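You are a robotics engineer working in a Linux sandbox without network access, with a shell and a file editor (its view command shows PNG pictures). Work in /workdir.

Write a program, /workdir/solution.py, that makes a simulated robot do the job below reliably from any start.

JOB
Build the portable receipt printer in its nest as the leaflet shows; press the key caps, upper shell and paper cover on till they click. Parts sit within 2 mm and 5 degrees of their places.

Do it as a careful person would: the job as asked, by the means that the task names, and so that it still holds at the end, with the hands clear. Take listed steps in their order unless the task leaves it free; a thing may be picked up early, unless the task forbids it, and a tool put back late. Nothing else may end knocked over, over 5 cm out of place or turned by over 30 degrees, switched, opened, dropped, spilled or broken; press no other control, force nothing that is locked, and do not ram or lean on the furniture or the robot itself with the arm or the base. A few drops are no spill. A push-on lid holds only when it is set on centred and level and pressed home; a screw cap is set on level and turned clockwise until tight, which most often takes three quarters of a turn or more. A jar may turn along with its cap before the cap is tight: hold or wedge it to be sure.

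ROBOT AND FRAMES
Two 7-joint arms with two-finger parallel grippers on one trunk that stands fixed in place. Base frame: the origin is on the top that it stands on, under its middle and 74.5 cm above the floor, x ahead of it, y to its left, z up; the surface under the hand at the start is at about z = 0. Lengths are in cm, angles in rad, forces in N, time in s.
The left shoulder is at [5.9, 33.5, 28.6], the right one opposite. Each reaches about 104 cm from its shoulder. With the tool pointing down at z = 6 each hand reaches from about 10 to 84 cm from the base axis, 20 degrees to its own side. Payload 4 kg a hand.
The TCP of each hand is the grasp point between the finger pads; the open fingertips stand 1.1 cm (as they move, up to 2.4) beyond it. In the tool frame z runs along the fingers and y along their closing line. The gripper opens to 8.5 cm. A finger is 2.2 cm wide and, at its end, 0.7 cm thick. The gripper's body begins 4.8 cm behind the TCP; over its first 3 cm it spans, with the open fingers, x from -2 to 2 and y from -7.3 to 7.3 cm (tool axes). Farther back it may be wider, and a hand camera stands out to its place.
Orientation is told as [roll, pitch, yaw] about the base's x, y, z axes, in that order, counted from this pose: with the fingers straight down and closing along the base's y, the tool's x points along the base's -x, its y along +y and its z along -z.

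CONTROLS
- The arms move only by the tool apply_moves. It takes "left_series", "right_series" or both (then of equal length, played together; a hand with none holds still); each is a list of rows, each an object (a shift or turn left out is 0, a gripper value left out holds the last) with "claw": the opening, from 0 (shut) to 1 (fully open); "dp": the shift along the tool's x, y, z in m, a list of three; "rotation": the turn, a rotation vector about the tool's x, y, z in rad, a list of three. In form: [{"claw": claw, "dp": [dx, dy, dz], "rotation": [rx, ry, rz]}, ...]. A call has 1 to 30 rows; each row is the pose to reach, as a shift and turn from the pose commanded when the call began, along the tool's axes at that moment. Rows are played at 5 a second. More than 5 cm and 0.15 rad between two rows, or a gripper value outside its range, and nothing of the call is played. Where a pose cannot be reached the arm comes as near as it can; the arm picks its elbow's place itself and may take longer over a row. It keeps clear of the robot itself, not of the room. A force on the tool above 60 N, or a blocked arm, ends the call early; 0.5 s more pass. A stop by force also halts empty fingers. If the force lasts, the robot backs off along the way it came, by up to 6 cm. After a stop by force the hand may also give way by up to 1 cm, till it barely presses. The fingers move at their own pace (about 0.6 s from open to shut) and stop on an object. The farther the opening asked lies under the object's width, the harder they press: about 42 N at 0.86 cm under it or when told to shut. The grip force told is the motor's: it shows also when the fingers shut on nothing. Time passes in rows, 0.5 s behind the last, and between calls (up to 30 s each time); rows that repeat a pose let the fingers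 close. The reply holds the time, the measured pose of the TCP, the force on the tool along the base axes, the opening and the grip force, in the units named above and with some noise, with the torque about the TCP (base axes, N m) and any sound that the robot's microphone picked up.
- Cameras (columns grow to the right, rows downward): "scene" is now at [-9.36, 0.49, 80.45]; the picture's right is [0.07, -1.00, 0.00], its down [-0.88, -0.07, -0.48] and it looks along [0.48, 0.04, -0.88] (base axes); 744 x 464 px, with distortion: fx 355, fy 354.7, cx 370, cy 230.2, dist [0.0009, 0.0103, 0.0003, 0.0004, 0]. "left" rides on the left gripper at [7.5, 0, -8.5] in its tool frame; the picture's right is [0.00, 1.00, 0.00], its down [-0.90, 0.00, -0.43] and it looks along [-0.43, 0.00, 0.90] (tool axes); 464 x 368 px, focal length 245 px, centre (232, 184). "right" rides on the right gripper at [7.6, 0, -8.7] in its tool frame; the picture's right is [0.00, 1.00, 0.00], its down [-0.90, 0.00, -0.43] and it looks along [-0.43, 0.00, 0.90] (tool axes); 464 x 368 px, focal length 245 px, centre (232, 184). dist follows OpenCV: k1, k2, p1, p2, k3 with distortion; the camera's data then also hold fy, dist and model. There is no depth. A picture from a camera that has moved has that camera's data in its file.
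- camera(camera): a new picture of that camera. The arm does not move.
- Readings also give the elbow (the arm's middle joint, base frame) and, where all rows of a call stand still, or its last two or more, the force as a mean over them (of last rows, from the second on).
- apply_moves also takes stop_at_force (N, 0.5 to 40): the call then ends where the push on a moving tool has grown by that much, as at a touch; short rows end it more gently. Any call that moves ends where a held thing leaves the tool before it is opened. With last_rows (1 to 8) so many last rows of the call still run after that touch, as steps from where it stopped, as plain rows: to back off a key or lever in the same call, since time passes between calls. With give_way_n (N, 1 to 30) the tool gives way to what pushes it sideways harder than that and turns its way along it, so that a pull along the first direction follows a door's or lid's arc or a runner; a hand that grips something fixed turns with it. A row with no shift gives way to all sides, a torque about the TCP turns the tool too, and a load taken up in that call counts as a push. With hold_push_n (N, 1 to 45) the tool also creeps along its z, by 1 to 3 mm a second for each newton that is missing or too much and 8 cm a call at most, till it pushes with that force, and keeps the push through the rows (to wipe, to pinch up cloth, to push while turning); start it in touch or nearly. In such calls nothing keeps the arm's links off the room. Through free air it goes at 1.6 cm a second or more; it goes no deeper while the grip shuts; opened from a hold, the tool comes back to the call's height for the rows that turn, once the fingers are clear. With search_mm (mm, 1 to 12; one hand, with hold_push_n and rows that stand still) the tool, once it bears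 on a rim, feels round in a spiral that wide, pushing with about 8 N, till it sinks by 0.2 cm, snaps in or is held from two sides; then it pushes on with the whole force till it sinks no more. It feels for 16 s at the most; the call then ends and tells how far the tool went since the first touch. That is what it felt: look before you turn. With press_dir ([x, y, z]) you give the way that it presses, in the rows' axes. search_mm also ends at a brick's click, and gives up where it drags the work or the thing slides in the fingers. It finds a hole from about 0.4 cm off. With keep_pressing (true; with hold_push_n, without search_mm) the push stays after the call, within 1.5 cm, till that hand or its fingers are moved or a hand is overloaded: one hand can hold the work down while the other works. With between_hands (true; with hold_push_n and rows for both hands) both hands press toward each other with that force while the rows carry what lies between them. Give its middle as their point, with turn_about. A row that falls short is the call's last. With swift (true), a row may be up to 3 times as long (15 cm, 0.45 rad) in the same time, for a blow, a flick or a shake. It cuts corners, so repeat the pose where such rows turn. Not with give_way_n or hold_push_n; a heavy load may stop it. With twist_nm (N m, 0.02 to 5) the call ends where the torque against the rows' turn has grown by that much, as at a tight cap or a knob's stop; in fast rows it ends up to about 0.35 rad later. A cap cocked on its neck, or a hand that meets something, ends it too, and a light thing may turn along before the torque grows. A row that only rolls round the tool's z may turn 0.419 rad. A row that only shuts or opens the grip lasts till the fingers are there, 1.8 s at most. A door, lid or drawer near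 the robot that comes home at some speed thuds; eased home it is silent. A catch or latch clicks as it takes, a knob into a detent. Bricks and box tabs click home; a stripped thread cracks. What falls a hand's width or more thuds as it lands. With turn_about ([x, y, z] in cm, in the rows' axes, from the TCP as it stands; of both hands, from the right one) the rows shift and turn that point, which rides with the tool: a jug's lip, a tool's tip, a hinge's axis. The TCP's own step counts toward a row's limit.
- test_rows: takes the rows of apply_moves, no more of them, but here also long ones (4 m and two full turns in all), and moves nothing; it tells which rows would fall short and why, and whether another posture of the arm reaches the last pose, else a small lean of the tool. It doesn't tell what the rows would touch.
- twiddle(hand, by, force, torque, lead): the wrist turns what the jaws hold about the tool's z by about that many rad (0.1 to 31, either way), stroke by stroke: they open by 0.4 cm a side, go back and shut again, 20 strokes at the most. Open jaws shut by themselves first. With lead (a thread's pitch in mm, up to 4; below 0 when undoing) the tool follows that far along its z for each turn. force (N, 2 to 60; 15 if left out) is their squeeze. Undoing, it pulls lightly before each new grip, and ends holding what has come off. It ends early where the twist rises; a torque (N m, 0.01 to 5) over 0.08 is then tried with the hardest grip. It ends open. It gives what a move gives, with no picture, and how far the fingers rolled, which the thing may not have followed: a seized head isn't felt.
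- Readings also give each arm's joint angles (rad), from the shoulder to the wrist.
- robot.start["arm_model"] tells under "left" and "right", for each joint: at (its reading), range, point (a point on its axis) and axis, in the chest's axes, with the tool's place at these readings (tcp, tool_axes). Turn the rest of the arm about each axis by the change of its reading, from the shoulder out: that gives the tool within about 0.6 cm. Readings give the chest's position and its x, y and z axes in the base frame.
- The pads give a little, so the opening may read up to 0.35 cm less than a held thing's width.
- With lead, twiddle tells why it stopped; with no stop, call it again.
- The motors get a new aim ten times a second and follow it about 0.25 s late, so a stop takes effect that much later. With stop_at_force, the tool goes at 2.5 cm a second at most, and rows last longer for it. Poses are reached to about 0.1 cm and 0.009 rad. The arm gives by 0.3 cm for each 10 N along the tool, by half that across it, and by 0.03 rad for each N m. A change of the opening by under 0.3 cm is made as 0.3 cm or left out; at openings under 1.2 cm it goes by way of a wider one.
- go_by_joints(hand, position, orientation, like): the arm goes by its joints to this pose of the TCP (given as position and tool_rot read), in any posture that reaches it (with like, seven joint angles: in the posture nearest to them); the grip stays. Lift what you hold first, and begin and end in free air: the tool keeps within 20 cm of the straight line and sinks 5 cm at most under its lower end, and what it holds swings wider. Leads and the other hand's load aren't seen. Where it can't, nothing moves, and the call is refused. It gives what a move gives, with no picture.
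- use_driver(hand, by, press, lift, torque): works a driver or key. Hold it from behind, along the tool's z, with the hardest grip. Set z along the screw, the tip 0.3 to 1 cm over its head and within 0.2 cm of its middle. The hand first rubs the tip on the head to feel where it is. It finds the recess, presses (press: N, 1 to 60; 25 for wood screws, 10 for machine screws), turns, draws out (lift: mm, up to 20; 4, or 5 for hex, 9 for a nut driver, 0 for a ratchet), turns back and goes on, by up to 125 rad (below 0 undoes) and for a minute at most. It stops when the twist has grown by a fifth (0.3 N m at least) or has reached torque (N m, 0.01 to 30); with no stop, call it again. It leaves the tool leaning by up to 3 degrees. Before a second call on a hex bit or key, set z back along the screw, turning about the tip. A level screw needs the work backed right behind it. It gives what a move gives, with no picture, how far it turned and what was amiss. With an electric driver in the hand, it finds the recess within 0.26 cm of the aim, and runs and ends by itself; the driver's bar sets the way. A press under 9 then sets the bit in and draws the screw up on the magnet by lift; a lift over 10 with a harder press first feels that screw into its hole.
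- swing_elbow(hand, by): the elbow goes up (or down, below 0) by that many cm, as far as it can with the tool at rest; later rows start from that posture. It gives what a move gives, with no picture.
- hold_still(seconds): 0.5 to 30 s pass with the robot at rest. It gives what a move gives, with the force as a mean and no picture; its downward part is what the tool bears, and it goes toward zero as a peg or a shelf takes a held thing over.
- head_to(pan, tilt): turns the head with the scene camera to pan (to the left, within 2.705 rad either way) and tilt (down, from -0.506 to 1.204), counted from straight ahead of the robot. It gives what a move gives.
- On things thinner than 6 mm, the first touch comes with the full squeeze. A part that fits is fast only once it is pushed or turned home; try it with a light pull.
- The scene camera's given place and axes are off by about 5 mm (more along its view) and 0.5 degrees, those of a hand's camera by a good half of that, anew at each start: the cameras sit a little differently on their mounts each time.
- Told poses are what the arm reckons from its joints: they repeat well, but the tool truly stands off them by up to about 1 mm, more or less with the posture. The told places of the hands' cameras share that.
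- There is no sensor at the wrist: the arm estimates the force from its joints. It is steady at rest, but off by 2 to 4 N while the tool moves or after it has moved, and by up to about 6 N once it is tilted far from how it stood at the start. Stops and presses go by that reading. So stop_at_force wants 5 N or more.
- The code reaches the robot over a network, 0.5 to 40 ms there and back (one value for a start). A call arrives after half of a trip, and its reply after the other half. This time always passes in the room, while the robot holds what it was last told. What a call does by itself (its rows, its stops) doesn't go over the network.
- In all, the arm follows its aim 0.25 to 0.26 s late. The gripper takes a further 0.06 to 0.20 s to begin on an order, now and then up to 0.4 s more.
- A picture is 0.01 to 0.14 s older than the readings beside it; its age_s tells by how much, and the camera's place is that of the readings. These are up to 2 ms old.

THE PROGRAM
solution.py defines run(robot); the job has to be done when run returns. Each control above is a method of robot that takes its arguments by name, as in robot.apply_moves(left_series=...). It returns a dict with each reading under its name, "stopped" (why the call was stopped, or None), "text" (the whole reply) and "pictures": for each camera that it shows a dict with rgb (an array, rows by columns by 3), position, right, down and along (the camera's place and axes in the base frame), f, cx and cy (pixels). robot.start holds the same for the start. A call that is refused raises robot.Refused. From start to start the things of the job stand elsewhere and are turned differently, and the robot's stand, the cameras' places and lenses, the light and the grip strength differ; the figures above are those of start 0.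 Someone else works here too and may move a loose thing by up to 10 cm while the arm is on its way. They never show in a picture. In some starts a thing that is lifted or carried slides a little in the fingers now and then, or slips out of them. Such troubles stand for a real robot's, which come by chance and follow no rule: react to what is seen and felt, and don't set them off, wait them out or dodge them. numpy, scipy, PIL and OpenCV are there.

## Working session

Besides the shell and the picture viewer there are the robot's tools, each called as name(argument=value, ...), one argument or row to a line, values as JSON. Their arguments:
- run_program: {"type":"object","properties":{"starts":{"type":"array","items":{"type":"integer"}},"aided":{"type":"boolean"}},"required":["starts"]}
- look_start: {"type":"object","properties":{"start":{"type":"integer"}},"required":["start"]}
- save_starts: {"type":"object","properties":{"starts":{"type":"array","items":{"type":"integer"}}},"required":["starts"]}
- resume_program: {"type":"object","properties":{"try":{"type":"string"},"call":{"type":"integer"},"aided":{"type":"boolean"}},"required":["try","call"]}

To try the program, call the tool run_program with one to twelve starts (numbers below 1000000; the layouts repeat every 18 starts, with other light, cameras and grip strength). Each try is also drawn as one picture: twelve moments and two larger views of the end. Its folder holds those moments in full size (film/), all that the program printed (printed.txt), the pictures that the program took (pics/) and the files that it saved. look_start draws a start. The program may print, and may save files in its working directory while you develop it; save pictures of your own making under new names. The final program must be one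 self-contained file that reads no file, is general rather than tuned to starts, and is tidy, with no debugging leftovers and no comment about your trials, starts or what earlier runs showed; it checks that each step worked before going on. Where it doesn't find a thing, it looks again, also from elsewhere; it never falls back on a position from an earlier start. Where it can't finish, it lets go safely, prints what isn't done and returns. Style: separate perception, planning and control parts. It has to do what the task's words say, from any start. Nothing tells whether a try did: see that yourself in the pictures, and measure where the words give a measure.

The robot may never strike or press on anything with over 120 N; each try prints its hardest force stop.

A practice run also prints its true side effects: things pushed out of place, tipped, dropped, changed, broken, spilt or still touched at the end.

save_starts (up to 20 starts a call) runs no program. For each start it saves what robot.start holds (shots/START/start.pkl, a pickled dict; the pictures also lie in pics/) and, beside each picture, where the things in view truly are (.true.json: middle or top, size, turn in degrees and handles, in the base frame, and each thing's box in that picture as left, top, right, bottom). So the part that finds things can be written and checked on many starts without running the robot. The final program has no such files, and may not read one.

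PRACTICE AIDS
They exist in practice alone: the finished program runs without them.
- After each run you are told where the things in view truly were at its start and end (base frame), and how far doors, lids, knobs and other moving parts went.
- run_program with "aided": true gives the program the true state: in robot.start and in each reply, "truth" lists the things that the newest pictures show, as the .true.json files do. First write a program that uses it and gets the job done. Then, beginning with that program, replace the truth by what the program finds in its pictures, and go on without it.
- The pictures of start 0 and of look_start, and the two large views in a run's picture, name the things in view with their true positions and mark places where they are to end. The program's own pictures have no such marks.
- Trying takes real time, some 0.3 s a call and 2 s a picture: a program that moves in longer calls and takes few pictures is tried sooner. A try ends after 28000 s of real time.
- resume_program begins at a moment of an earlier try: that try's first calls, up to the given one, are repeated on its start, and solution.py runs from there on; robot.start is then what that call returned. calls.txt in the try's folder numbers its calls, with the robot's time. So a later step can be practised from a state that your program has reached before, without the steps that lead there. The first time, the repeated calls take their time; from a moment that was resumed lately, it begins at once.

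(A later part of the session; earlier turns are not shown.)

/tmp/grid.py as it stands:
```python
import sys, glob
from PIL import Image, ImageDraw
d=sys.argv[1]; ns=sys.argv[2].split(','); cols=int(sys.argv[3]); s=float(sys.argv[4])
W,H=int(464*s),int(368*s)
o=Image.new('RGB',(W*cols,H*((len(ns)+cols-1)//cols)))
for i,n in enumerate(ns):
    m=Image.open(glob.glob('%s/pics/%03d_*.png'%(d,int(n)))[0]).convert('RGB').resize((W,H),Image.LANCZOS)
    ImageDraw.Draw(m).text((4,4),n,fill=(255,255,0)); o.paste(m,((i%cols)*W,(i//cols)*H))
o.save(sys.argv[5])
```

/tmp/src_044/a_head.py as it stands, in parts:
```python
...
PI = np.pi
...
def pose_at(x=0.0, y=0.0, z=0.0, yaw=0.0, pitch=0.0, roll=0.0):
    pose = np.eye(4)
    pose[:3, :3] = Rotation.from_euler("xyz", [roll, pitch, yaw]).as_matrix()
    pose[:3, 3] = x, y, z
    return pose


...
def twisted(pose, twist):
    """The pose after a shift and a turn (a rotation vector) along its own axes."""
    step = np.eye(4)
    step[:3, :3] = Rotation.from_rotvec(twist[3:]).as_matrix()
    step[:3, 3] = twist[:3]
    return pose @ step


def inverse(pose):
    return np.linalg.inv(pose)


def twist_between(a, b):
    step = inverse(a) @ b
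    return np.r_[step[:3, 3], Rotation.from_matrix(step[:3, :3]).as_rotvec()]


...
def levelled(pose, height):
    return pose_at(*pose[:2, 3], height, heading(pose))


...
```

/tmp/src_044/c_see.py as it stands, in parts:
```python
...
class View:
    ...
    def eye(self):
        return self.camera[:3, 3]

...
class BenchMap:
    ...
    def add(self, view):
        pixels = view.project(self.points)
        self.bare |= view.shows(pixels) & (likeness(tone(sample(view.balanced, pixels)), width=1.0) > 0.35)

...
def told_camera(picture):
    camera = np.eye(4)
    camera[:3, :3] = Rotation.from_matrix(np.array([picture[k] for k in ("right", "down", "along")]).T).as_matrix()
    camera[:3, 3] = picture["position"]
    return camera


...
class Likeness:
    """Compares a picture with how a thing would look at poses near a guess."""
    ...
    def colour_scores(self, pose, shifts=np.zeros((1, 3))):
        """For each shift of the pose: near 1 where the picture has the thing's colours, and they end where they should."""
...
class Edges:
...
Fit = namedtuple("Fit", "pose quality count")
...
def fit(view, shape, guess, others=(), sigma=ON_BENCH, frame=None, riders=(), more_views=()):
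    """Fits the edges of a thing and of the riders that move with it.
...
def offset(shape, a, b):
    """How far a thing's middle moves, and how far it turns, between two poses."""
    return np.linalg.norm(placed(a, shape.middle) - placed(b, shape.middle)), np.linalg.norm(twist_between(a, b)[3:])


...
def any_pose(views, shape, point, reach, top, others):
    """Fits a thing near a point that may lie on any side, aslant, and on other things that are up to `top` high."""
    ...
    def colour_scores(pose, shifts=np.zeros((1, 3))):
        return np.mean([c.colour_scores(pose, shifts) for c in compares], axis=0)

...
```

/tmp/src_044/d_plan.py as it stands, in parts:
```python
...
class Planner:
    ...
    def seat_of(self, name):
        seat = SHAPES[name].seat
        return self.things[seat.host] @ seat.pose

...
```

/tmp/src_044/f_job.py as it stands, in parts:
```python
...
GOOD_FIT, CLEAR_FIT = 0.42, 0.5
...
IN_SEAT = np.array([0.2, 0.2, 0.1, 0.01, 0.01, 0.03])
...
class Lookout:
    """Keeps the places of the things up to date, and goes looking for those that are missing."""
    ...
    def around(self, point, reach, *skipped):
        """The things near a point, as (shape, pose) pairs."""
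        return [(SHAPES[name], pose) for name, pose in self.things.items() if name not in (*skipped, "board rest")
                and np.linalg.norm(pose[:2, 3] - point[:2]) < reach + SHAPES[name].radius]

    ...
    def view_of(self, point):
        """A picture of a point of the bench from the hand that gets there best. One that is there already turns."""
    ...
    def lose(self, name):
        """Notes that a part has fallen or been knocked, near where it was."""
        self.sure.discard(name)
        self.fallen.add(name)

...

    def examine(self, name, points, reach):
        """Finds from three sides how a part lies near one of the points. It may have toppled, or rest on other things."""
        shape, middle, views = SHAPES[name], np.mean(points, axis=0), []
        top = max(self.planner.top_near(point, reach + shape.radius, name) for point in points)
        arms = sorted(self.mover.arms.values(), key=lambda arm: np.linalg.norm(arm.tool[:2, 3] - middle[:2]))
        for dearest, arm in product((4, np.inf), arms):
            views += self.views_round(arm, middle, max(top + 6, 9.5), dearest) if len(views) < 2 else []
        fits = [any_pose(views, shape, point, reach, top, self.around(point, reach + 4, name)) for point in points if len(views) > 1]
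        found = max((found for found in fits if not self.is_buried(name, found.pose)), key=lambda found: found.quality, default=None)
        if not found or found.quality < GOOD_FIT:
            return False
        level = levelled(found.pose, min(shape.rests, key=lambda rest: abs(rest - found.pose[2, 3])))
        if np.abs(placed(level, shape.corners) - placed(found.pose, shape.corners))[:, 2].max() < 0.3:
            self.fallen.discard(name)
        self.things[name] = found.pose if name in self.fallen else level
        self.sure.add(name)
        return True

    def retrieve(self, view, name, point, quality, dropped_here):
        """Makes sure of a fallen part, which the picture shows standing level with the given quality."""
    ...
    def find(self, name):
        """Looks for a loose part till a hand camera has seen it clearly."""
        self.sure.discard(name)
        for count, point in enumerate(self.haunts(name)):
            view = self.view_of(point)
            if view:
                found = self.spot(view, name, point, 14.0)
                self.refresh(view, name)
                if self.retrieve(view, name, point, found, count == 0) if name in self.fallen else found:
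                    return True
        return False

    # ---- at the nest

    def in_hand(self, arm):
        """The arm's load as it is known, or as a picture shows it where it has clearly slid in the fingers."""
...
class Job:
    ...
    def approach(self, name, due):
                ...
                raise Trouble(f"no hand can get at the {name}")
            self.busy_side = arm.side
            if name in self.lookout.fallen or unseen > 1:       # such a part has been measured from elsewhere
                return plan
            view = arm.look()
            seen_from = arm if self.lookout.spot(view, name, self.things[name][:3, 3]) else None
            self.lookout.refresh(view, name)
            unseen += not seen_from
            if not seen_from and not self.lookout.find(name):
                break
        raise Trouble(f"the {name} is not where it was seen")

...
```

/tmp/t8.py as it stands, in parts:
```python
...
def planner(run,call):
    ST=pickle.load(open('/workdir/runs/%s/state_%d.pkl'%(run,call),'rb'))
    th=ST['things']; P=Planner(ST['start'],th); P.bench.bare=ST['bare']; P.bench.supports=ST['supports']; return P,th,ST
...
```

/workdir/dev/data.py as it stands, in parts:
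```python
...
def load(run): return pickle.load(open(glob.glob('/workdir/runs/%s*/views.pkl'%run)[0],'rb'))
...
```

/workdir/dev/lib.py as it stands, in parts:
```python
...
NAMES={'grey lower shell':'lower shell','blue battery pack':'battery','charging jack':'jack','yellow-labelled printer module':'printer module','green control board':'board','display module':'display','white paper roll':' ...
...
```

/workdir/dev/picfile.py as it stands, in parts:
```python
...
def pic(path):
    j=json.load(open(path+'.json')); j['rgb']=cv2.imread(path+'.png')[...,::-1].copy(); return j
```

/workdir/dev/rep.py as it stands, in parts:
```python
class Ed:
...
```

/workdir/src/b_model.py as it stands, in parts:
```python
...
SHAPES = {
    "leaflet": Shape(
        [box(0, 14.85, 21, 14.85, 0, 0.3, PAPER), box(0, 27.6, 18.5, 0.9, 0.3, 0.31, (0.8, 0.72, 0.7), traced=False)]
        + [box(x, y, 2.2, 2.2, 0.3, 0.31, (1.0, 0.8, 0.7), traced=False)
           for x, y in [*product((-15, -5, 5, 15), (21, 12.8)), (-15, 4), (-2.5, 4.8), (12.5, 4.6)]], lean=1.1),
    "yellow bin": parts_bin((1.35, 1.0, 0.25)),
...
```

```bash
cd /workdir; cat dev/picfile.py dev/lib.py; cat dev/test_any.py | head -40; grep -n "    def look" -A16 src/e_control.py; nproc
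```

```text
exec(open('/workdir/dev/data.py').read())
def pic(path):
    j=json.load(open(path+'.json')); j['rgb']=cv2.imread(path+'.png')[...,::-1].copy(); return j
import pickle,json,glob,time,sys
for _f in sorted(glob.glob('/workdir/src/[a-f]_*.py')): exec(compile(open(_f).read(),_f,'exec'))
np.set_printoptions(precision=3,suppress=True,linewidth=150)
NAMES={'grey lower shell':'lower shell','blue battery pack':'battery','charging jack':'jack','yellow-labelled printer module':'printer module','green control board':'board','display module':'display','white paper roll':'roll','green key cap':'green cap','red key cap':'red cap','orange upper shell':'upper shell','smoked paper cover':'cover','leaflet':'leaflet','roll cradle':'cradle','black parts bin':'black bin','yellow parts bin':'yellow bin','board rest':'board rest','nest':'nest'}
def true_pose(t):
    n=NAMES[t['name']]; c=t['centre']; y=np.radians(t['yaw']); sh=SHAPES[n]
    if n=='leaflet': return pose_at(c[0],c[1],0,y)@pose_at(0,-9.5,0,roll=sh.lean)
    return sh.lying(c[0],c[1],y,(1.4 if c[2]>1.5 else 0) if n=='board' else max(0,round(c[2]-1.5,1)) if n=='roll' else 0)
def tool_pose(p,R):
    T=np.eye(4); T[:3,:3]=R; T[:3,3]=p; return T
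def draw(view,shape,pose,others=(),half=None,size=400,gamma=0.7):
    c=placed(pose,shape.middle); u,w=view.project(c); half=half or np.linalg.norm(shape.half)*1.25; k=size/(2*half*view.focal[0]/view.depth(c))
    M=np.array([[k,0,size/2-k*u],[0,k,size/2-k*w]])
    im=(255*(view.rgb.clip(0,255)/255.)**gamma).astype(np.uint8); im[...,2]=np.where(view.hidden>0,np.minimum(255,im[...,2].astype(int)+50),im[...,2])
    im=cv2.warpAffine(im,M,(size,size),flags=cv2.INTER_CUBIC)
    e=Edges([view],[(shape,pose)],others,2)
    if e.count:
        o,f=e.peaks()
        for p,oo,ff in zip(view.project(e.points)@M[:,:2].T+M[:,2],o,f):
            cv2.circle(im,tuple(np.round(p*8).astype(int).tolist()),10,(0,255,0) if ff and abs(oo)<0.8 else (255,0,255),-1,cv2.LINE_AA,3)
    return im
def grid_save(ims,cols,out='/tmp/m0.png'):
    ims=list(ims)+[ims[0]*0]*(-len(ims)%cols)
    cv2.imwrite(out,np.concatenate([np.concatenate(ims[i:i+cols],1) for i in range(0,len(ims),cols)])[...,::-1])
def label(im,t): cv2.putText(im,t,(3,14),0,0.45,(255,255,0),1); return im
exec(open('/workdir/dev/anyset.py').read())
import multiprocessing as mp
cv2.setNumThreads(1)
C=[c for c in cases(sys.argv[1]) if np.linalg.norm((np.array(c[2][8]['centre'])-c[2][2])[:2])<c[2][3]+5]
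def one(k):
    tag,recs,a=C[k]; t=time.process_time()
    r=any_pose([view_of(r) for r in recs],SHAPES[a[0]],a[2],a[3],a[4],[(SHAPES[n],p) for n,p in a[5]])
    return tag,a,r,time.process_time()-t
with mp.Pool(2) as P: out=P.map(one,range(len(C)),1)
pickle.dump(out,open('/tmp/any_out.pkl','wb')); print(len(out),sum(o[3] for o in out))
157:    def look(self):
158-        view = View(self.robot.camera(camera=self.side)["pictures"][self.side], self.tool @ self.mount)
159-        view.hide_fingers(self.tool, self.opening)
160-        view.balance(self.tool[:3, 3], 20)
161-        return view
162-
163-
164-class Mover:
165-    """Takes the two arms about the room along the planner's ways."""
166-
167-    def __init__(self, robot, planner):
168-        self.planner = planner
169-        readings = dict(robot.start)
170-        self.arms = {side: Arm(robot, side, planner.limbs[side], readings) for side in SIDES}
171-
172-    def fence(self):
173-        for arm in self.arms.values():
2
```

```bash
cd /workdir; cat dev/anyset.py; head -12 dev/data.py; cat runs/045_start361/pics/117_right.json | head -40 | tr -d '\n ' ; echo; grep -n "class View" -A32 src/c_see.py; grep -n "self.mount" src/e_control.py
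```

```text
exec(open('/workdir/dev/data.py').read())
def cases(pattern):
    out=[]
    for d in sorted(glob.glob('/workdir/runs/%s*'%pattern)):
        try: R=pickle.load(open(d+'/views.pkl','rb'))
        except Exception: continue
        for k,r in enumerate(R):
            if 'any' in r: out.append((d.split('/')[-1].replace('start','')+'#%d'%k,[R[i] for i in r['any'][1]],r['any']))
    return out
def crop(view,c,half,size=200,gamma=0.8):
    u,w=view.project(np.array(c,float)); k=size/(2*half*view.focal[0]/view.depth(np.array(c,float)))
    M=np.array([[k,0,size/2-k*u],[0,k,size/2-k*w]])
    return cv2.warpAffine((255*(view.rgb.clip(0,255)/255.)**gamma).astype(np.uint8),M,(size,size),flags=cv2.INTER_CUBIC)
exec(open('/workdir/dev/lib.py').read())
def load(run): return pickle.load(open(glob.glob('/workdir/runs/%s*/views.pkl'%run)[0],'rb'))
def view_of(r):
    if r['mount'] is None or np.shape(r['mount'])==(6,):
        V=View(r['pic']); V.camera=twisted(V.camera,r['mount'] if r['mount'] is not None else np.zeros(6))
    else: V=View(r['pic'],r['tool']@r['mount'])
    V.hide_fingers(r['tool'],r['opening']); V.balance(r['tool'][:3,3],20); return V
{"position":[32.25,6.96,18.11],"right":[-0.4955,-0.8687,-0.0017],"down":[-0.7832,0.4458,0.4334],"along":[-0.3757,0.2161,-0.9012],"f":245.3,"cx":232.0,"cy":184.0,"age_s":0.069}
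4:class View:
5-    """A picture with its camera. `hidden` marks the pixels that the robot itself covers."""
6-
7-    def __init__(self, picture, camera=None):
8-        self.rgb = picture["rgb"].astype(np.float32)
9-        self.camera = told_camera(picture) if camera is None else camera
10-        self.focal = np.array([picture["f"], picture.get("fy", picture["f"])], float)
11-        self.centre = np.array([picture["cx"], picture["cy"]], float)
12-        if "dist" in picture:
13-            matrix = np.array([[self.focal[0], 0, self.centre[0]], [0, self.focal[1], self.centre[1]], [0, 0, 1]])
14-            self.rgb = cv2.undistort(self.rgb, matrix, np.array(picture["dist"], float))
15-        self.hidden = (self.rgb.max(2) == 0).astype(np.uint8)
16-        self.balanced, self.known_slopes = self.rgb / 128, {}
17-
18-    @property
19-    def eye(self):
20-        return self.camera[:3, 3]
21-
22-    def depth(self, points):
23-        return (points - self.eye) @ self.camera[:3, 2]
24-
25-    def project(self, points):
26-        local = (points - self.eye) @ self.camera[:3, :3]
27-        return local[..., :2] / np.maximum(local[..., 2:], 0.1) * self.focal + self.centre
28-
29-    def rays(self, pixels):
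30-        flat = (pixels - self.centre) / self.focal
31-        return np.concatenate([flat, np.ones_like(flat[..., :1])], -1) @ self.camera[:3, :3].T
32-
33-    def on_level(self, pixels, z):
34-        rays = self.rays(np.asarray(pixels, float))
35-        return self.eye + rays * (z - self.eye[2]) / np.minimum(rays[..., 2:], -0.05)
36-
10:        self.mount = inverse(self.tool) @ told_camera(robot.start["pictures"][side])
158:        view = View(self.robot.camera(camera=self.side)["pictures"][self.side], self.tool @ self.mount)
```

```bash
cd /workdir; cat > dev/t_seat.py <<'E'
exec(open('/workdir/dev/anyset.py').read())
exec(open('/workdir/dev/picfile.py').read().split('\n',1)[1])
cv2.setNumThreads(1)
R=load('047_start361'); r0=R[-1]; told=inverse(r0['tool'])@told_camera(r0['pic'])
def old(n):
    p=pic('/workdir/runs/045_start361/pics/%03d_right'%n)
    for k in ('position','right','down','along'): p[k]=np.array(p[k])
    return view_of(dict(pic=p,mount=r0['mount'],tool=told_camera(p)@inverse(told),opening=8.5))
a=r0['any']; sh=SHAPES['jack']; others=[(SHAPES[n],p) for n,p in a[5]]; seat=r0['things']['lower shell']@sh.seat.pose
def hyp(views,tag):
    out=[]
    for nm,T in (('seat',np.eye(4)),('turned',pose_at(yaw=PI)),('side',pose_at(z=.55)@pose_at(roll=PI/2)@pose_at(z=-.55)),('over',pose_at(z=1.1,roll=PI))):
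        f=fit(views[0],sh,seat@T,others,IN_SEAT,more_views=views[1:]); s,an=offset(sh,seat@T,f.pose)
        out.append('%s q%.2f n%d d%.2f a%.2f'%(nm,f.quality,f.count,s,an))
    print(tag,' | '.join(out),flush=True)
V=[old(n) for n in (117,120,123)]
hyp(V,'old3'); hyp([view_of(r) for r in R[-3:]],'new3')
for n in (103,110,113,117,120,123,187,190,193,197,82,85,89): hyp([old(n)],n)
hyp([old(n) for n in (82,85,89)],'empty3')
if len(sys.argv)>1:
    f=any_pose(V,sh,a[2],a[3],a[4],others); print(f.quality,f.count,twist_between(seat,f.pose),offset(sh,seat,f.pose))
E
time python3 dev/t_seat.py 1
```

```text
old3 seat q0.47 n45 d0.26 a0.00 | turned q0.36 n38 d0.46 a0.04 | side q0.28 n42 d0.12 a0.09 | over q0.26 n34 d0.32 a0.05
new3 seat q0.65 n45 d0.13 a0.00 | turned q0.43 n38 d0.37 a0.02 | side q0.39 n42 d0.14 a0.07 | over q0.42 n36 d0.11 a0.12
103 seat q0.55 n16 d0.12 a0.03 | turned q0.44 n14 d0.27 a0.00 | side q0.43 n17 d0.06 a0.01 | over q0.41 n13 d0.11 a0.02
110 seat q0.63 n15 d0.21 a0.03 | turned q0.44 n14 d0.44 a0.00 | side q0.30 n16 d0.14 a0.01 | over q0.33 n14 d0.21 a0.06
113 seat q0.37 n15 d0.38 a0.01 | turned q0.17 n14 d0.30 a0.01 | side q0.23 n9 d0.18 a0.01 | over q0.40 n11 d0.35 a0.01
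117 seat q0.63 n15 d0.30 a0.03 | turned q0.20 n16 d0.38 a0.03 | side q0.24 n13 d0.16 a0.00 | over q0.38 n9 d0.28 a0.02
120 seat q0.55 n16 d0.17 a0.03 | turned q0.40 n16 d0.30 a0.00 | side q0.36 n18 d0.08 a0.02 | over q0.37 n15 d0.20 a0.04
123 seat q0.50 n14 d0.14 a0.00 | turned q0.28 n14 d0.33 a0.01 | side q0.29 n10 d0.11 a0.00 | over q0.36 n10 d0.28 a0.02
187 seat q0.50 n14 d0.18 a0.01 | turned q0.42 n15 d0.24 a0.05 | side q0.27 n11 d0.15 a0.04 | over q0.25 n8 d0.09 a0.04
190 seat q0.50 n14 d0.08 a0.02 | turned q0.33 n14 d0.34 a0.03 | side q0.50 n16 d0.15 a0.02 | over q0.41 n13 d0.09 a0.02
193 seat q0.48 n17 d0.09 a0.01 | turned q0.40 n16 d0.31 a0.01 | side q0.38 n20 d0.11 a0.00 | over q0.42 n15 d0.10 a0.05
197 seat q0.50 n16 d0.09 a0.03 | turned q0.42 n15 d0.31 a0.02 | side q0.32 n18 d0.06 a0.05 | over q0.29 n10 d0.17 a0.00
82 seat q0.22 n14 d0.13 a0.00 | turned q0.21 n15 d0.24 a0.00 | side q0.31 n12 d0.37 a0.01 | over q0.23 n9 d0.15 a0.00
85 seat q0.26 n15 d0.26 a0.00 | turned q0.28 n14 d0.15 a0.06 | side q0.31 n12 d0.18 a0.02 | over q0.33 n11 d0.24 a0.01
89 seat q0.22 n14 d0.11 a0.01 | turned q0.25 n16 d0.43 a0.01 | side q0.43 n17 d0.13 a0.05 | over q0.41 n13 d0.33 a0.02
empty3 seat q0.23 n44 d0.12 a0.00 | turned q0.17 n43 d0.26 a0.01 | side q0.30 n42 d0.13 a0.01 | over q0.29 n31 d0.11 a0.00
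0.3694964886925921 46 [-0.006  0.267 -0.022  0.038  0.099  0.025] (np.float64(0.2522474637730627), np.float64(0.10896833716218732))
real	0m38.469s
user	0m36.831s
sys	0m1.618s
```

```bash
cd /workdir; cat > dev/t_seat2.py <<'E'
exec(open('/workdir/dev/data.py').read())
import multiprocessing as mp
cv2.setNumThreads(1)
def one(d):
    try: R=pickle.load(open(d+'/views.pkl','rb'))
    except Exception: return []
    out=[]
    for name in ('jack','battery','printer module','display'):
        sh=SHAPES[name]; pos=[];neg=[]
        for r in R:
            if sh.seat.host not in r['seated'] or 'upper shell' in r['seated'] or (name!='display' and 'board' in r['seated']) or r['load']: continue
            T={NAMES.get(t['name']):t for t in r['truth'] or []}
            seat=r['things'][sh.seat.host]@sh.seat.pose
            if name in r['seated']: lab=1
            elif name in r['things'] and np.linalg.norm((r['things'][name]-seat)[:2,3])>6: lab=0
            else: continue
            if np.linalg.norm((r['tool']-seat)[:2,3])>8 or len(pos if lab else neg)>=3: continue
            v=view_of(r)
            others=[(SHAPES[n],p) for n,p in r['things'].items() if n!=name and n in r['seated']+['nest']]
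            f=fit(v,sh,seat,others,IN_SEAT); c=Likeness(v,sh,f.pose).colour_scores(f.pose)[0]
            g=fit(v,sh,seat@pose_at(yaw=PI),others,IN_SEAT)
            (pos if lab else neg).append(1); out.append((name,lab,f.quality,f.count,c,g.quality,*offset(sh,seat,f.pose)))
    return out
with mp.Pool(2) as P: O=sum(P.map(one,sorted(glob.glob('/workdir/runs/042_*')+glob.glob('/workdir/runs/035_*')),1),[])
for name in ('jack','battery','printer module','display'):
    for lab in (1,0):
        A=np.array([o[2:] for o in O if o[0]==name and o[1]==lab and o[3]>=6])
        if len(A): print(name,lab,len(A),*('\n   %s %s'%(k,np.percentile(A[:,i],[0,10,50,90,100]).round(2)) for i,k in enumerate(('q','n','colour','turned q','shift','angle'))))
E
time python3 dev/t_seat2.py
```

```text
jack 1 72 
   q [0.17 0.56 0.63 0.68 0.72] 
   n [12. 14. 14. 15. 17.] 
   colour [0.1  0.14 0.17 0.21 0.3 ] 
   turned q [0.18 0.29 0.41 0.53 0.61] 
   shift [0.01 0.03 0.06 0.1  0.35] 
   angle [0.   0.   0.01 0.03 0.04]
jack 0 27 
   q [0.17 0.18 0.24 0.32 0.39] 
   n [13. 13. 15. 15. 15.] 
   colour [0.09 0.13 0.17 0.2  0.21] 
   turned q [0.18 0.22 0.29 0.44 0.47] 
   shift [0.1  0.15 0.26 0.31 0.32] 
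   angle [0.   0.   0.01 0.04 0.06]
battery 1 69 
   q [0.68 0.75 0.84 0.88 0.88] 
   n [24.  24.8 28.  30.  30. ] 
   colour [0.18 0.23 0.3  0.35 0.37] 
   turned q [0.68 0.75 0.84 0.88 0.88] 
   shift [0.04 0.09 0.16 0.23 0.27] 
   angle [0.   0.   0.01 0.01 0.02]
battery 0 72 
   q [0.15 0.22 0.31 0.37 0.44] 
   n [28. 28. 28. 30. 30.] 
   colour [0.   0.   0.   0.02 0.02] 
   turned q [0.15 0.22 0.31 0.37 0.44] 
   shift [0.06 0.11 0.21 0.27 0.42] 
   angle [0.   0.   0.   0.01 0.03]
printer module 1 46 
   q [0.59 0.7  0.78 0.87 0.89] 
   n [41. 45. 50. 58. 59.] 
   colour [0.19 0.24 0.26 0.29 0.32] 
   turned q [0.23 0.34 0.4  0.48 0.53] 
   shift [0.06 0.1  0.14 0.19 0.22] 
   angle [0.   0.01 0.01 0.01 0.02]
printer module 0 72 
   q [0.11 0.15 0.22 0.3  0.35] 
   n [46. 50. 56. 59. 67.] 
   colour [0.11 0.13 0.23 0.25 0.28] 
   turned q [0.1  0.17 0.22 0.38 0.42] 
   shift [0.04 0.1  0.18 0.4  0.52] 
   angle [0.   0.   0.01 0.02 0.04]
display 1 47 
   q [0.6  0.67 0.8  0.83 0.84] 
   n [15.  15.6 17.  21.  21. ] 
   colour [0.11 0.13 0.2  0.29 0.33] 
   turned q [0.6  0.67 0.8  0.83 0.84] 
   shift [0.03 0.06 0.09 0.14 0.17] 
   angle [0.   0.   0.   0.01 0.02]
display 0 68 
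   q [0.21 0.34 0.5  0.58 0.62] 
   n [17. 17. 20. 22. 25.] 
   colour [0.01 0.05 0.06 0.08 0.1 ] 
   turned q [0.21 0.34 0.5  0.58 0.62] 
   shift [0.05 0.18 0.33 0.41 0.45] 
   angle [0.   0.   0.01 0.01 0.04]
real	0m51.704s
user	1m31.916s
sys	0m2.722s
```

```bash
cd /workdir; cp -r src /tmp/src_045; python3 - <<'E'
exec(open('dev/rep.py').read())
e = Ed('f_job.py')
e('''    def examine(self, name, points, reach):
''', '''    def rests_in_seat(self, views, name, rival):
        """Whether a part that needs no press fits the pictures about as well in its seat as at the rival pose."""
        shape, seat = SHAPES[name], SHAPES[name].seat
        if seat.clicks or seat.press or shape.marked or seat.host not in self.seated:
            return False
        home = self.planner.seat_of(name)
        others = self.around(home[:3, 3], 12, name)
        found, other = (fit(views[0], shape, pose, others, IN_SEAT, more_views=views[1:]) for pose in (home, rival))
        shift, angle = offset(shape, home, found.pose)
        return found.count > 25 and found.quality > max(GOOD_FIT, 0.9 * other.quality) and shift < 0.3 and angle < 0.08

    def examine(self, name, points, reach):
''')
e('''        if not found or found.quality < GOOD_FIT:
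            return False
        level = levelled(''', '''        if found and self.rests_in_seat(views, name, found.pose):
            self.fallen.add(name)
            found = Fit(self.planner.seat_of(name), 1.0, found.count)
        if not found or found.quality < GOOD_FIT:
            return False
        level = levelled(''')
e('''        """Looks for a loose part till a hand camera has seen it clearly."""
''', '''        """Looks for a loose part till a hand camera has seen it clearly; last of all inside the printer."""
''')
e('''                if self.retrieve(view, name, point, found, count == 0) if name in self.fallen else found:
                    return True
        return False
''', '''                if self.retrieve(view, name, point, found, count == 0) if name in self.fallen else found:
                    return True
        nooks = self.nooks(name, self.things["nest"][:3, 3])
        if nooks:
            self.lose(name)
        return bool(nooks) and self.examine(name, nooks, 2.5)
''')
e('''            if not seen_from and not self.lookout.find(name):
                break
''', '''            if not seen_from and (not self.lookout.find(name) or name in self.lookout.fallen):
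                break
''')
E
sed -n '/def rests_in_seat/,/# ---- at the nest/p' src/f_job.py; grep -n "def sweep" -A14 src/d_plan.py
```

```text
    def rests_in_seat(self, views, name, rival):
        """Whether a part that needs no press fits the pictures about as well in its seat as at the rival pose."""
        shape, seat = SHAPES[name], SHAPES[name].seat
        if seat.clicks or seat.press or shape.marked or seat.host not in self.seated:
            return False
        home = self.planner.seat_of(name)
        others = self.around(home[:3, 3], 12, name)
        found, other = (fit(views[0], shape, pose, others, IN_SEAT, more_views=views[1:]) for pose in (home, rival))
        shift, angle = offset(shape, home, found.pose)
        return found.count > 25 and found.quality > max(GOOD_FIT, 0.9 * other.quality) and shift < 0.3 and angle < 0.08

    def examine(self, name, points, reach):
        """Finds from three sides how a part lies near one of the points. It may have toppled, or rest on other things."""
        shape, middle, views = SHAPES[name], np.mean(points, axis=0), []
        top = max(self.planner.top_near(point, reach + shape.radius, name) for point in points)
        arms = sorted(self.mover.arms.values(), key=lambda arm: np.linalg.norm(arm.tool[:2, 3] - middle[:2]))
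        for dearest, arm in product((4, np.inf), arms):
            views += self.views_round(arm, middle, max(top + 6, 9.5), dearest) if len(views) < 2 else []
        fits = [any_pose(views, shape, point, reach, top, self.around(point, reach + 4, name)) for point in points if len(views) > 1]
        found = max((found for found in fits if not self.is_buried(name, found.pose)), key=lambda found: found.quality, default=None)
        if found and self.rests_in_seat(views, name, found.pose):
            self.fallen.add(name)
            found = Fit(self.planner.seat_of(name), 1.0, found.count)
        if not found or found.quality < GOOD_FIT:
            return False
        level = levelled(found.pose, min(shape.rests, key=lambda rest: abs(rest - found.pose[2, 3])))
        if np.abs(placed(level, shape.corners) - placed(found.pose, shape.corners))[:, 2].max() < 0.3:
            self.fallen.discard(name)
        self.things[name] = found.pose if name in self.fallen else level
        self.sure.add(name)
        return True

    def retrieve(self, view, name, point, quality, dropped_here):
        """Makes sure of a fallen part, which the picture shows standing level with the given quality."""
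        shape = SHAPES[name]
        if quality and (quality > 0.65 and len(shape.lies) == 1 or not self.examine(name, [self.things[name][:3, 3]], 1.0)):
            self.fallen.discard(name)
        if quality or dropped_here and self.in_bay(view, name):
            return True
        finds = search(view, shape, point, 14.0, self.around(point, 18, name))[:1]
        leads = [([pose[:3, 3]], 1.5) for score, pose in finds if score > (0.08 if dropped_here else 0.2)]
        leads += [([point], 2.5), (self.nooks(name, point), 2.2)] * dropped_here
        return any(points and self.examine(name, points, reach + 0.2 * shape.radius) for points, reach in leads)

    def find(self, name):
        """Looks for a loose part till a hand camera has seen it clearly; last of all inside the printer."""
        self.sure.discard(name)
        for count, point in enumerate(self.haunts(name)):
            view = self.view_of(point)
            if view:
                found = self.spot(view, name, point, 14.0)
                self.refresh(view, name)
                if self.retrieve(view, name, point, found, count == 0) if name in self.fallen else found:
                    return True
        nooks = self.nooks(name, self.things["nest"][:3, 3])
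        if nooks:
            self.lose(name)
        return bool(nooks) and self.examine(name, nooks, 2.5)

    # ---- at the nest
427:    def sweep(self, point):
428-        """Points all over the work area; first those that are near the given one or have not been seen bare."""
429-        points = np.c_[pixel_grid((-45, -45), (46, 46), 15).reshape(-1, 2), np.zeros(49)]
430-        points = placed(self.things["nest"], points[np.linalg.norm(points, axis=1) < 51] + [*self.dice.uniform(-7, 7, 2), 0])
431-        points = points[self.room_gaps(np.c_[points, np.ones(len(points))][:, None]) > 2]
432-        return points[np.argsort(np.linalg.norm(points - point, axis=1) + 5 * self.room()(points))]
433-
434-    # ---- ways
435-
436-    def detours(self, limb, ends, floor, load, count=500):
437-        """Polar poses to go by between two ends, those that make the cheapest way first."""
438-        between = ends[0] + self.dice.random((count, 1)) * (ends[1] - ends[0])
439-        anywhere = between.copy()
440-        anywhere[:, :4] = self.dice.uniform([ends[:, 0].min() - 0.4, 22, floor, 0.6],
441-                                            [ends[:, 0].max() + 0.4, 62, floor + 25, 2 * PI - 0.6], (count, 4))
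```

View /workdir/runs/045_start368/film.png

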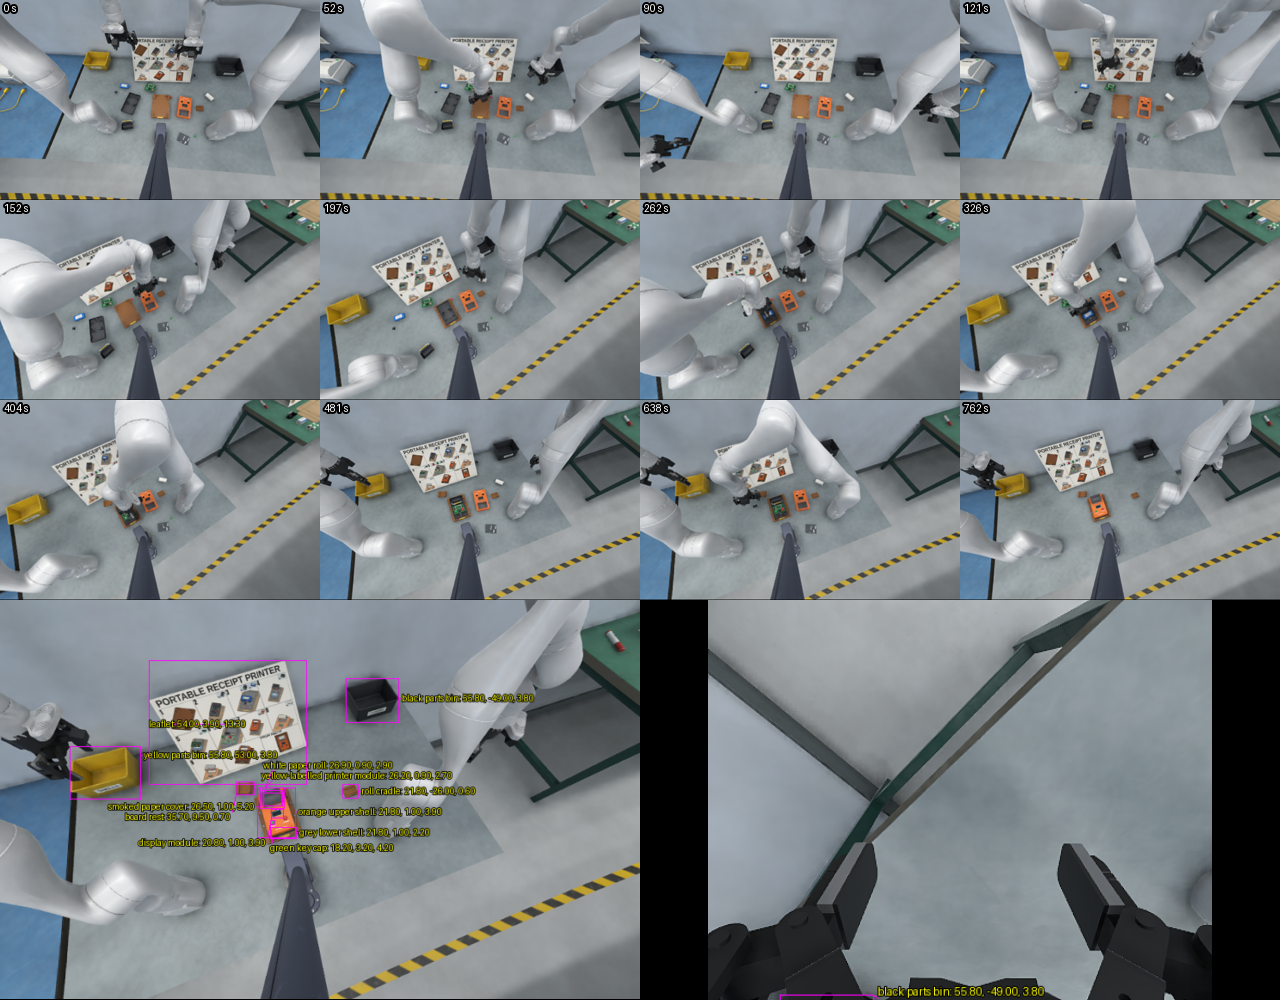

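```bash
cd /workdir; python3 - <<'E'
exec(open('dev/rep.py').read())
e = Ed('f_job.py')
e('''        if found and self.rests_in_seat(views, name, found.pose):
            self.fallen.add(name)
            found = Fit(self.planner.seat_of(name), 1.0, found.count)
        if not found or''', '''        if found and self.rests_in_seat(views, name, found.pose):
            self.things[name] = self.planner.seat_of(name)
            self.sure.add(name)
            return True
        if not found or''')
E
cat >> dev/t_seat.py <<'E'
class P: 
    def seat_of(s,n): return seat
L=Lookout.__new__(Lookout); L.things=dict(r0['things']); L.seated=['lower shell']; L.planner=P()
for tag,views in (('old',V),('new',[view_of(r) for r in R[-3:]]),('later',[old(n) for n in (190,193,197)]),('empty',[old(n) for n in (82,85,89)])):
    print(tag,[bool(L.rests_in_seat(views,'jack',r)) for r in (twisted(seat,np.array([0,.26,0,.04,.1,.02])),seat@pose_at(yaw=PI),a[6])])
E
python3 dev/t_seat.py | tail -4
python3 - <<'E'
import json,glob
calls=[l.split() for l in open('/workdir/runs/045_start368/calls.txt') if 'camera' in l]
fs=sorted(glob.glob('/workdir/runs/045_start368/pics/*.json'))[3:]
for c,f in zip(calls,fs):
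    j=json.load(open(f)); p=j['position']
    if 440<float(c[1])<660 or p[0]>38: print(c[0],c[1],f.split('/')[-1][:-5],p,[round(x,2) for x in j['along']])
E
```

```text
old [True, True, True]
new [True, True, True]
later [True, True, True]
empty [False, False, False]
43 106.8 054_right [43.06, -45.74, 23.51] [0.37, 0.21, -0.9]
46 112.7 058_right [51.06, -42.82, 23.58] [-0.37, 0.21, -0.9]
52 121.5 065_left [47.16, 13.55, 23.65] [-0.38, -0.21, -0.9]
55 125.9 068_left [39.25, 11.66, 23.71] [-0.37, -0.21, -0.9]
62 145.2 077_left [46.49, -23.63, 23.68] [-0.43, -0.0, -0.9]
98 207.6 119_left [38.14, 31.72, 17.89] [-0.4, 0.16, -0.9]
100 214.0 121_left [38.06, 31.77, 14.27] [-0.4, 0.16, -0.9]
165 327.9 194_right [43.2, 7.29, 17.53] [-0.42, 0.11, -0.9]
167 332.8 196_right [43.11, 7.25, 13.58] [-0.42, 0.11, -0.9]
233 450.2 268_right [51.2, -35.07, 13.0] [-0.18, 0.79, -0.59]
235 454.6 270_right [51.07, -35.17, 8.97] [-0.18, 0.79, -0.58]
239 465.5 274_right [49.21, -26.03, 20.53] [-0.08, 0.34, -0.94]
242 471.2 277_right [46.57, -24.77, 23.64] [-0.37, -0.21, -0.9]
245 474.2 281_right [46.57, -24.77, 23.64] [-0.37, -0.21, -0.9]
249 480.8 285_scene [-10.27, -2.09, 79.97] [0.38, -0.14, -0.91]
252 491.3 288_right [52.62, -24.88, 23.6] [-0.37, -0.22, -0.9]
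255 496.8 291_right [28.48, 0.98, 20.71] [-0.43, -0.0, -0.9]
258 502.9 294_right [56.16, -31.33, 18.15] [-0.09, 0.43, -0.9]
260 506.6 297_right [55.82, -31.52, 15.62] [-0.07, 0.46, -0.89]
265 513.1 302_right [52.49, -24.67, 23.6] [-0.38, -0.22, -0.9]
268 518.1 305_right [53.24, -25.66, 18.06] [-0.22, -0.38, -0.9]
271 519.8 308_right [52.42, -24.82, 25.58] [-0.38, -0.22, -0.9]
274 524.8 311_right [48.55, -33.75, 18.15] [0.21, 0.37, -0.91]
277 537.8 315_right [28.53, 1.06, 20.75] [-0.43, -0.01, -0.9]
280 543.3 318_right [56.32, -31.19, 17.56] [-0.11, 0.42, -0.9]
282 547.8 320_right [55.94, -31.32, 15.11] [-0.08, 0.45, -0.89]
287 554.5 325_right [52.59, -24.93, 23.55] [-0.38, -0.22, -0.9]
290 559.0 328_right [53.3, -25.88, 17.98] [-0.22, -0.37, -0.9]
293 560.8 331_right [52.49, -24.9, 25.56] [-0.38, -0.22, -0.9]
296 565.8 334_right [48.68, -33.83, 18.09] [0.21, 0.37, -0.91]
299 577.8 338_right [28.5, 1.08, 20.68] [-0.43, -0.01, -0.9]
302 583.5 341_right [56.3, -31.16, 17.56] [-0.11, 0.42, -0.9]
304 587.5 343_right [56.05, -31.29, 14.77] [-0.09, 0.44, -0.89]
309 593.9 348_right [52.23, -24.97, 23.67] [-0.37, -0.21, -0.91]
312 598.4 351_right [53.23, -25.81, 18.1] [-0.22, -0.37, -0.9]
315 600.0 354_right [52.33, -24.94, 25.59] [-0.37, -0.22, -0.9]
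318 604.9 358_right [48.61, -33.87, 18.14] [0.22, 0.38, -0.9]
321 610.5 361_right [46.11, -25.85, 17.68] [0.42, 0.11, -0.9]
323 615.0 363_right [45.41, -25.97, 11.7] [0.62, 0.16, -0.77]
334 634.8 374_right [28.57, 1.01, 20.77] [-0.43, -0.0, -0.9]
337 638.2 378_right [35.57, 15.98, 17.57] [-0.43, -0.0, -0.9]
339 641.9 380_right [35.54, 15.92, 13.96] [-0.43, -0.0, -0.9]
348 655.5 389_right [28.46, 0.95, 17.73] [-0.43, -0.0, -0.9]
```

```bash
cd /workdir; python3 /tmp/grid.py runs/045_start368 77,268,270,274,277,285,288,294,297,302,318,320,325,343,361,363 4 0.9 /tmp/g1.png; sed -n 228,326p runs/045_start368/calls.txt | awk '{printf "%s:%s:%s  ", $1,$2,substr($4,1,6)}'; grep -n "def room_gaps" -B3 -A40 src/d_plan.py; grep -n "def stands" -A34 src/d_plan.py;  grep -n "def leaflet_pose" -A25 src/c_see.py
```

```text
228:439.0:camera  229:442.6:test_r  230:446.1:apply_  231:446.3:test_r  232:450.2:apply_  233:450.2:camera  234:454.6:apply_  235:454.6:camera  236:456.0:apply_  237:458.6:test_r  238:465.5:apply_  239:465.5:camera  240:467.8:test_r  241:471.2:apply_  242:471.2:camera  243:473.3:test_r  244:474.2:apply_  245:474.2:camera  246:477.2:test_r  247:479.7:apply_  248:480.8:head_t  249:480.8:camera  250:488.8:test_r  251:491.3:apply_  252:491.3:camera  253:494.1:test_r  254:496.8:apply_  255:496.8:camera  256:499.6:test_r  257:502.9:apply_  258:502.9:camera  259:506.6:apply_  260:506.6:camera  261:507.9:apply_  262:509.0:apply_  263:509.2:test_r  264:513.1:apply_  265:513.1:camera  266:516.6:test_r  267:518.1:apply_  268:518.1:camera  269:518.3:test_r  270:519.8:apply_  271:519.8:camera  272:520.0:test_r  273:524.7:apply_  274:524.8:camera  275:533.3:test_r  276:537.8:apply_  277:537.8:camera  278:540.2:test_r  279:543.3:apply_  280:543.3:camera  281:547.8:apply_  282:547.8:camera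  283:549.0:apply_  284:550.3:apply_  285:550.5:test_r  286:554.4:apply_  287:554.5:camera  288:557.2:test_r  289:558.9:apply_  290:559.0:camera  291:559.1:test_r  292:560.8:apply_  293:560.8:camera  294:561.0:test_r  295:565.8:apply_  296:565.8:camera  297:573.1:test_r  298:577.8:apply_  299:577.8:camera  300:580.3:test_r  301:583.5:apply_  302:583.5:camera  303:587.5:apply_  304:587.5:camera  305:588.7:apply_  306:589.8:apply_  307:590.0:test_r  308:593.9:apply_  309:593.9:camera  310:596.8:test_r  311:598.3:apply_  312:598.4:camera  313:598.5:test_r  314:600.0:apply_  315:600.0:camera  316:600.2:test_r  317:604.9:apply_  318:604.9:camera  319:608.5:test_r  320:610.5:apply_  321:610.5:camera  322:615.0:apply_  323:615.0:camera  324:616.6:apply_  325:618.0:apply_  326:619.7:apply_  178-        return max((placed(pose, SHAPES[name].corners)[:, 2].max() for name, pose in self.things.items()
179-                    if name not in (skip, *TALL) and sphere_gaps(sphere, SHAPES[name], levelled(pose, 0)) < 0), default=0.0)
180-
181:    def room_gaps(self, spheres):
182-        gaps = np.full(spheres.shape[:-2], 50.0)
183-        for name in set(TALL) & set(self.things):
184-            gaps = np.minimum(gaps, sphere_gaps(spheres, SHAPES[name], self.things[name]))
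185-        return np.minimum(gaps, self.wall_gaps(spheres))
186-
187-    def wall_gaps(self, spheres):
188-        if "leaflet" not in self.things:
189-            return np.full(spheres.shape[:-2], 50.0)
190-        leaflet = self.things["leaflet"]
191-        return sphere_gaps(spheres, WALL, pose_at(*leaflet[:2, 3], yaw=heading(leaflet)))
192-
193-    def body_gaps(self, side, spheres, other_arm=None):
194-        body = [TRUNK, self.limbs[other_side(side)].column] + ([] if other_arm is None else [other_arm])
195-        return np.minimum(mutual_gaps(spheres, np.concatenate(body)), mutual_gaps(spheres[..., :-14, :], self.limbs[side].column))
196-
197-    def bench_gap(self, boxes, pose, skip, reach=16.0):
198-        """The least gap between boxes at `pose` and the things on the bench, but for the one to skip."""
199-        gaps = [box_gap(boxes, pose, SHAPES[name], place) for name, place in self.things.items() if name != skip
200-                and np.linalg.norm((placed(place, SHAPES[name].middle) - pose[:3, 3])[:2]) < reach + SHAPES[name].radius]
201-        return min(gaps, default=10.0)
202-
203-    def fence(self, side, now):
204-        """Finds how far an arm can swing from its polar pose till the wall or the leaflet bars its way."""
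205-        limb, bearings, stances = self.limbs[side], np.linspace(-2.9, 2.9, 59), (DRAWN_IN, *STANCES, (38, 33), now[1:3])
206-        polar = [(bearing, *stance, winding, 0, 0) for bearing, stance, winding in product(bearings, stances, range(1, 6))]
207-        gaps = self.room_gaps(limb.spheres(limb.tools(polar), hand_spheres(5.0))).reshape(len(bearings), -1)
208-        barred = bearings[(gaps.max(1) < 2.0) & (np.abs(bearings - now[0]) > 0.25)]
209-        limb.sector = barred[barred < now[0]].max(initial=-2.9), barred[barred > now[0]].min(initial=2.9)
210-
211-    def strain(self, side, tool, opening=FULL_OPENING):
212-        """What it costs an arm to work at this pose and above it; infinite where it can't."""
213-        limb = self.limbs[side]
214-        tools = np.array([tool, raised(tool, CRUISE)])
215-        slack = limb.slack(tools).min()
216-        bearing, _, _, winding, _, _ = limb.polar(tool)
217-        if slack < 0 or not limb.sector[0] < bearing < limb.sector[1]:
218-            return np.inf
219-        spheres = limb.spheres(tools, hand_spheres(opening))
220-        body, wall = self.body_gaps(side, spheres).min(), self.wall_gaps(spheres).min()
221-        if body < 0 or wall < 0.5:
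261:    def stands(self, name, pose, side, grip, hold, spares, least=0.2, widest=FULL_OPENING):
262-        """Where the tool can hold a part that lies at `pose`: (cost, the part's pose, opening), the cheapest first."""
263-        found = []
264-        for turn in SHAPES[name].turns:
265-            tool = pose @ turn @ hold
266-            strain = self.strain(side, tool, widest) if ground_gap(tool, grip.width) > 0.04 else np.inf
267-            if not np.isfinite(strain):
268-                continue
269-            shut_gap = self.bench_gap(hand_boxes(grip.width), tool, name) + 0.2
270-            for spare in spares if shut_gap > least else ():
271-                opening = min(grip.width + spare, FULL_OPENING)
272-                gap = min(shut_gap, self.bench_gap(hand_boxes(opening), tool, name))
273-                if gap > least:
274-                    found.append((strain + shortfall(gap, 0.9, 2.5) + 0.6 * (spares[0] - spare), pose @ turn, opening))
275-        return sorted(found, key=first)
276-
277-    def seat_of(self, name):
278-        seat = SHAPES[name].seat
279-        return self.things[seat.host] @ seat.pose
280-
281-    def seat_near(self, name):
282-        """The pose in its seat that a part is at, but for what pictures can't tell apart; None if it is elsewhere."""
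283-        for turn in SHAPES[name].turns:
284-            shift, angle = offset(SHAPES[name], self.seat_of(name) @ turn, self.things[name])
285-            if shift < 0.3 and angle < 0.08:
286-                return self.seat_of(name) @ turn
287-
288-    def seatings(self, name):
289-        """For each hold with which a hand can seat the part: the plans that lack only the pick. Upright holds if possible."""
290-        found = []
291-        for tilts in ((0.0,), (0.2, -0.2, 0.35, -0.35)):
292-            for side, (cost, grip, hold) in product(SIDES, self.holds(name, tilts, True)):
293-                puts = self.stands(name, raised(self.seat_of(name), grip.release), side, grip, hold, (0.5,), -0.1)
294-                found += [[Plan(cost + put[0], side, grip, hold, None, None, put[1], True) for put in puts[:8]]] if puts else []
295-            if any(plans[0].cost < 5 for plans in found):
592:def leaflet_pose(view, nest):
593-    """The leaflet leans on the wall behind the nest. It is hardly brighter than the wall, so only its edges count."""
594-    shape = SHAPES["leaflet"]
595-    guess = nest @ shape.lying(0, 21.5, 0)
596-    shifts = np.array([nest[:3, :2] @ shift for shift in pixel_grid((-15, -4), (15.1, 4.1), 0.5).reshape(-1, 2)])
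597-    scores = Likeness(view, shape, guess).edge_scores(guess, shifts, view.slopes(2))
598-    return shifted(guess, shifts[np.argmax(scores - 0.003 * np.linalg.norm(shifts, axis=1))])
599-
600-
601-def sightings(view, name, things):
602-    """The places where the head camera's picture may show a thing, the likeliest first, as (score, pose) pairs."""
603-    shape = SHAPES[name]
604-    others = [(SHAPES[n], pose) for n, pose in things.items() if n not in (name, "board rest")]
605-    if name == "nest":
606-        rough = search(view, shape, np.zeros(3), 80, others, 4)
607-    elif name == "leaflet":
608-        return [(1.0, leaflet_pose(view, things["nest"]))]
609-    else:
610-        rough = search(view, shape, things["nest"][:3, 3], 70 if name in TALL else 52, others, 3 if shape.radius > 3 else 10)
611-    finds = []
612-    for score, pose in rough:
613-        if score > 0.12 and all(np.linalg.norm(pose[:3, 3] - other[:3, 3]) > shape.radius for _, other in finds):
614-            finds.append((score, pose))
615-    if finds and shape.radius > 5:
616-        pose = fit(view, shape, finds[0][1], others, 2 * ON_BENCH).pose
617-        finds[0] = finds[0][0], facing([view], pose) if name == "nest" else pose
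```

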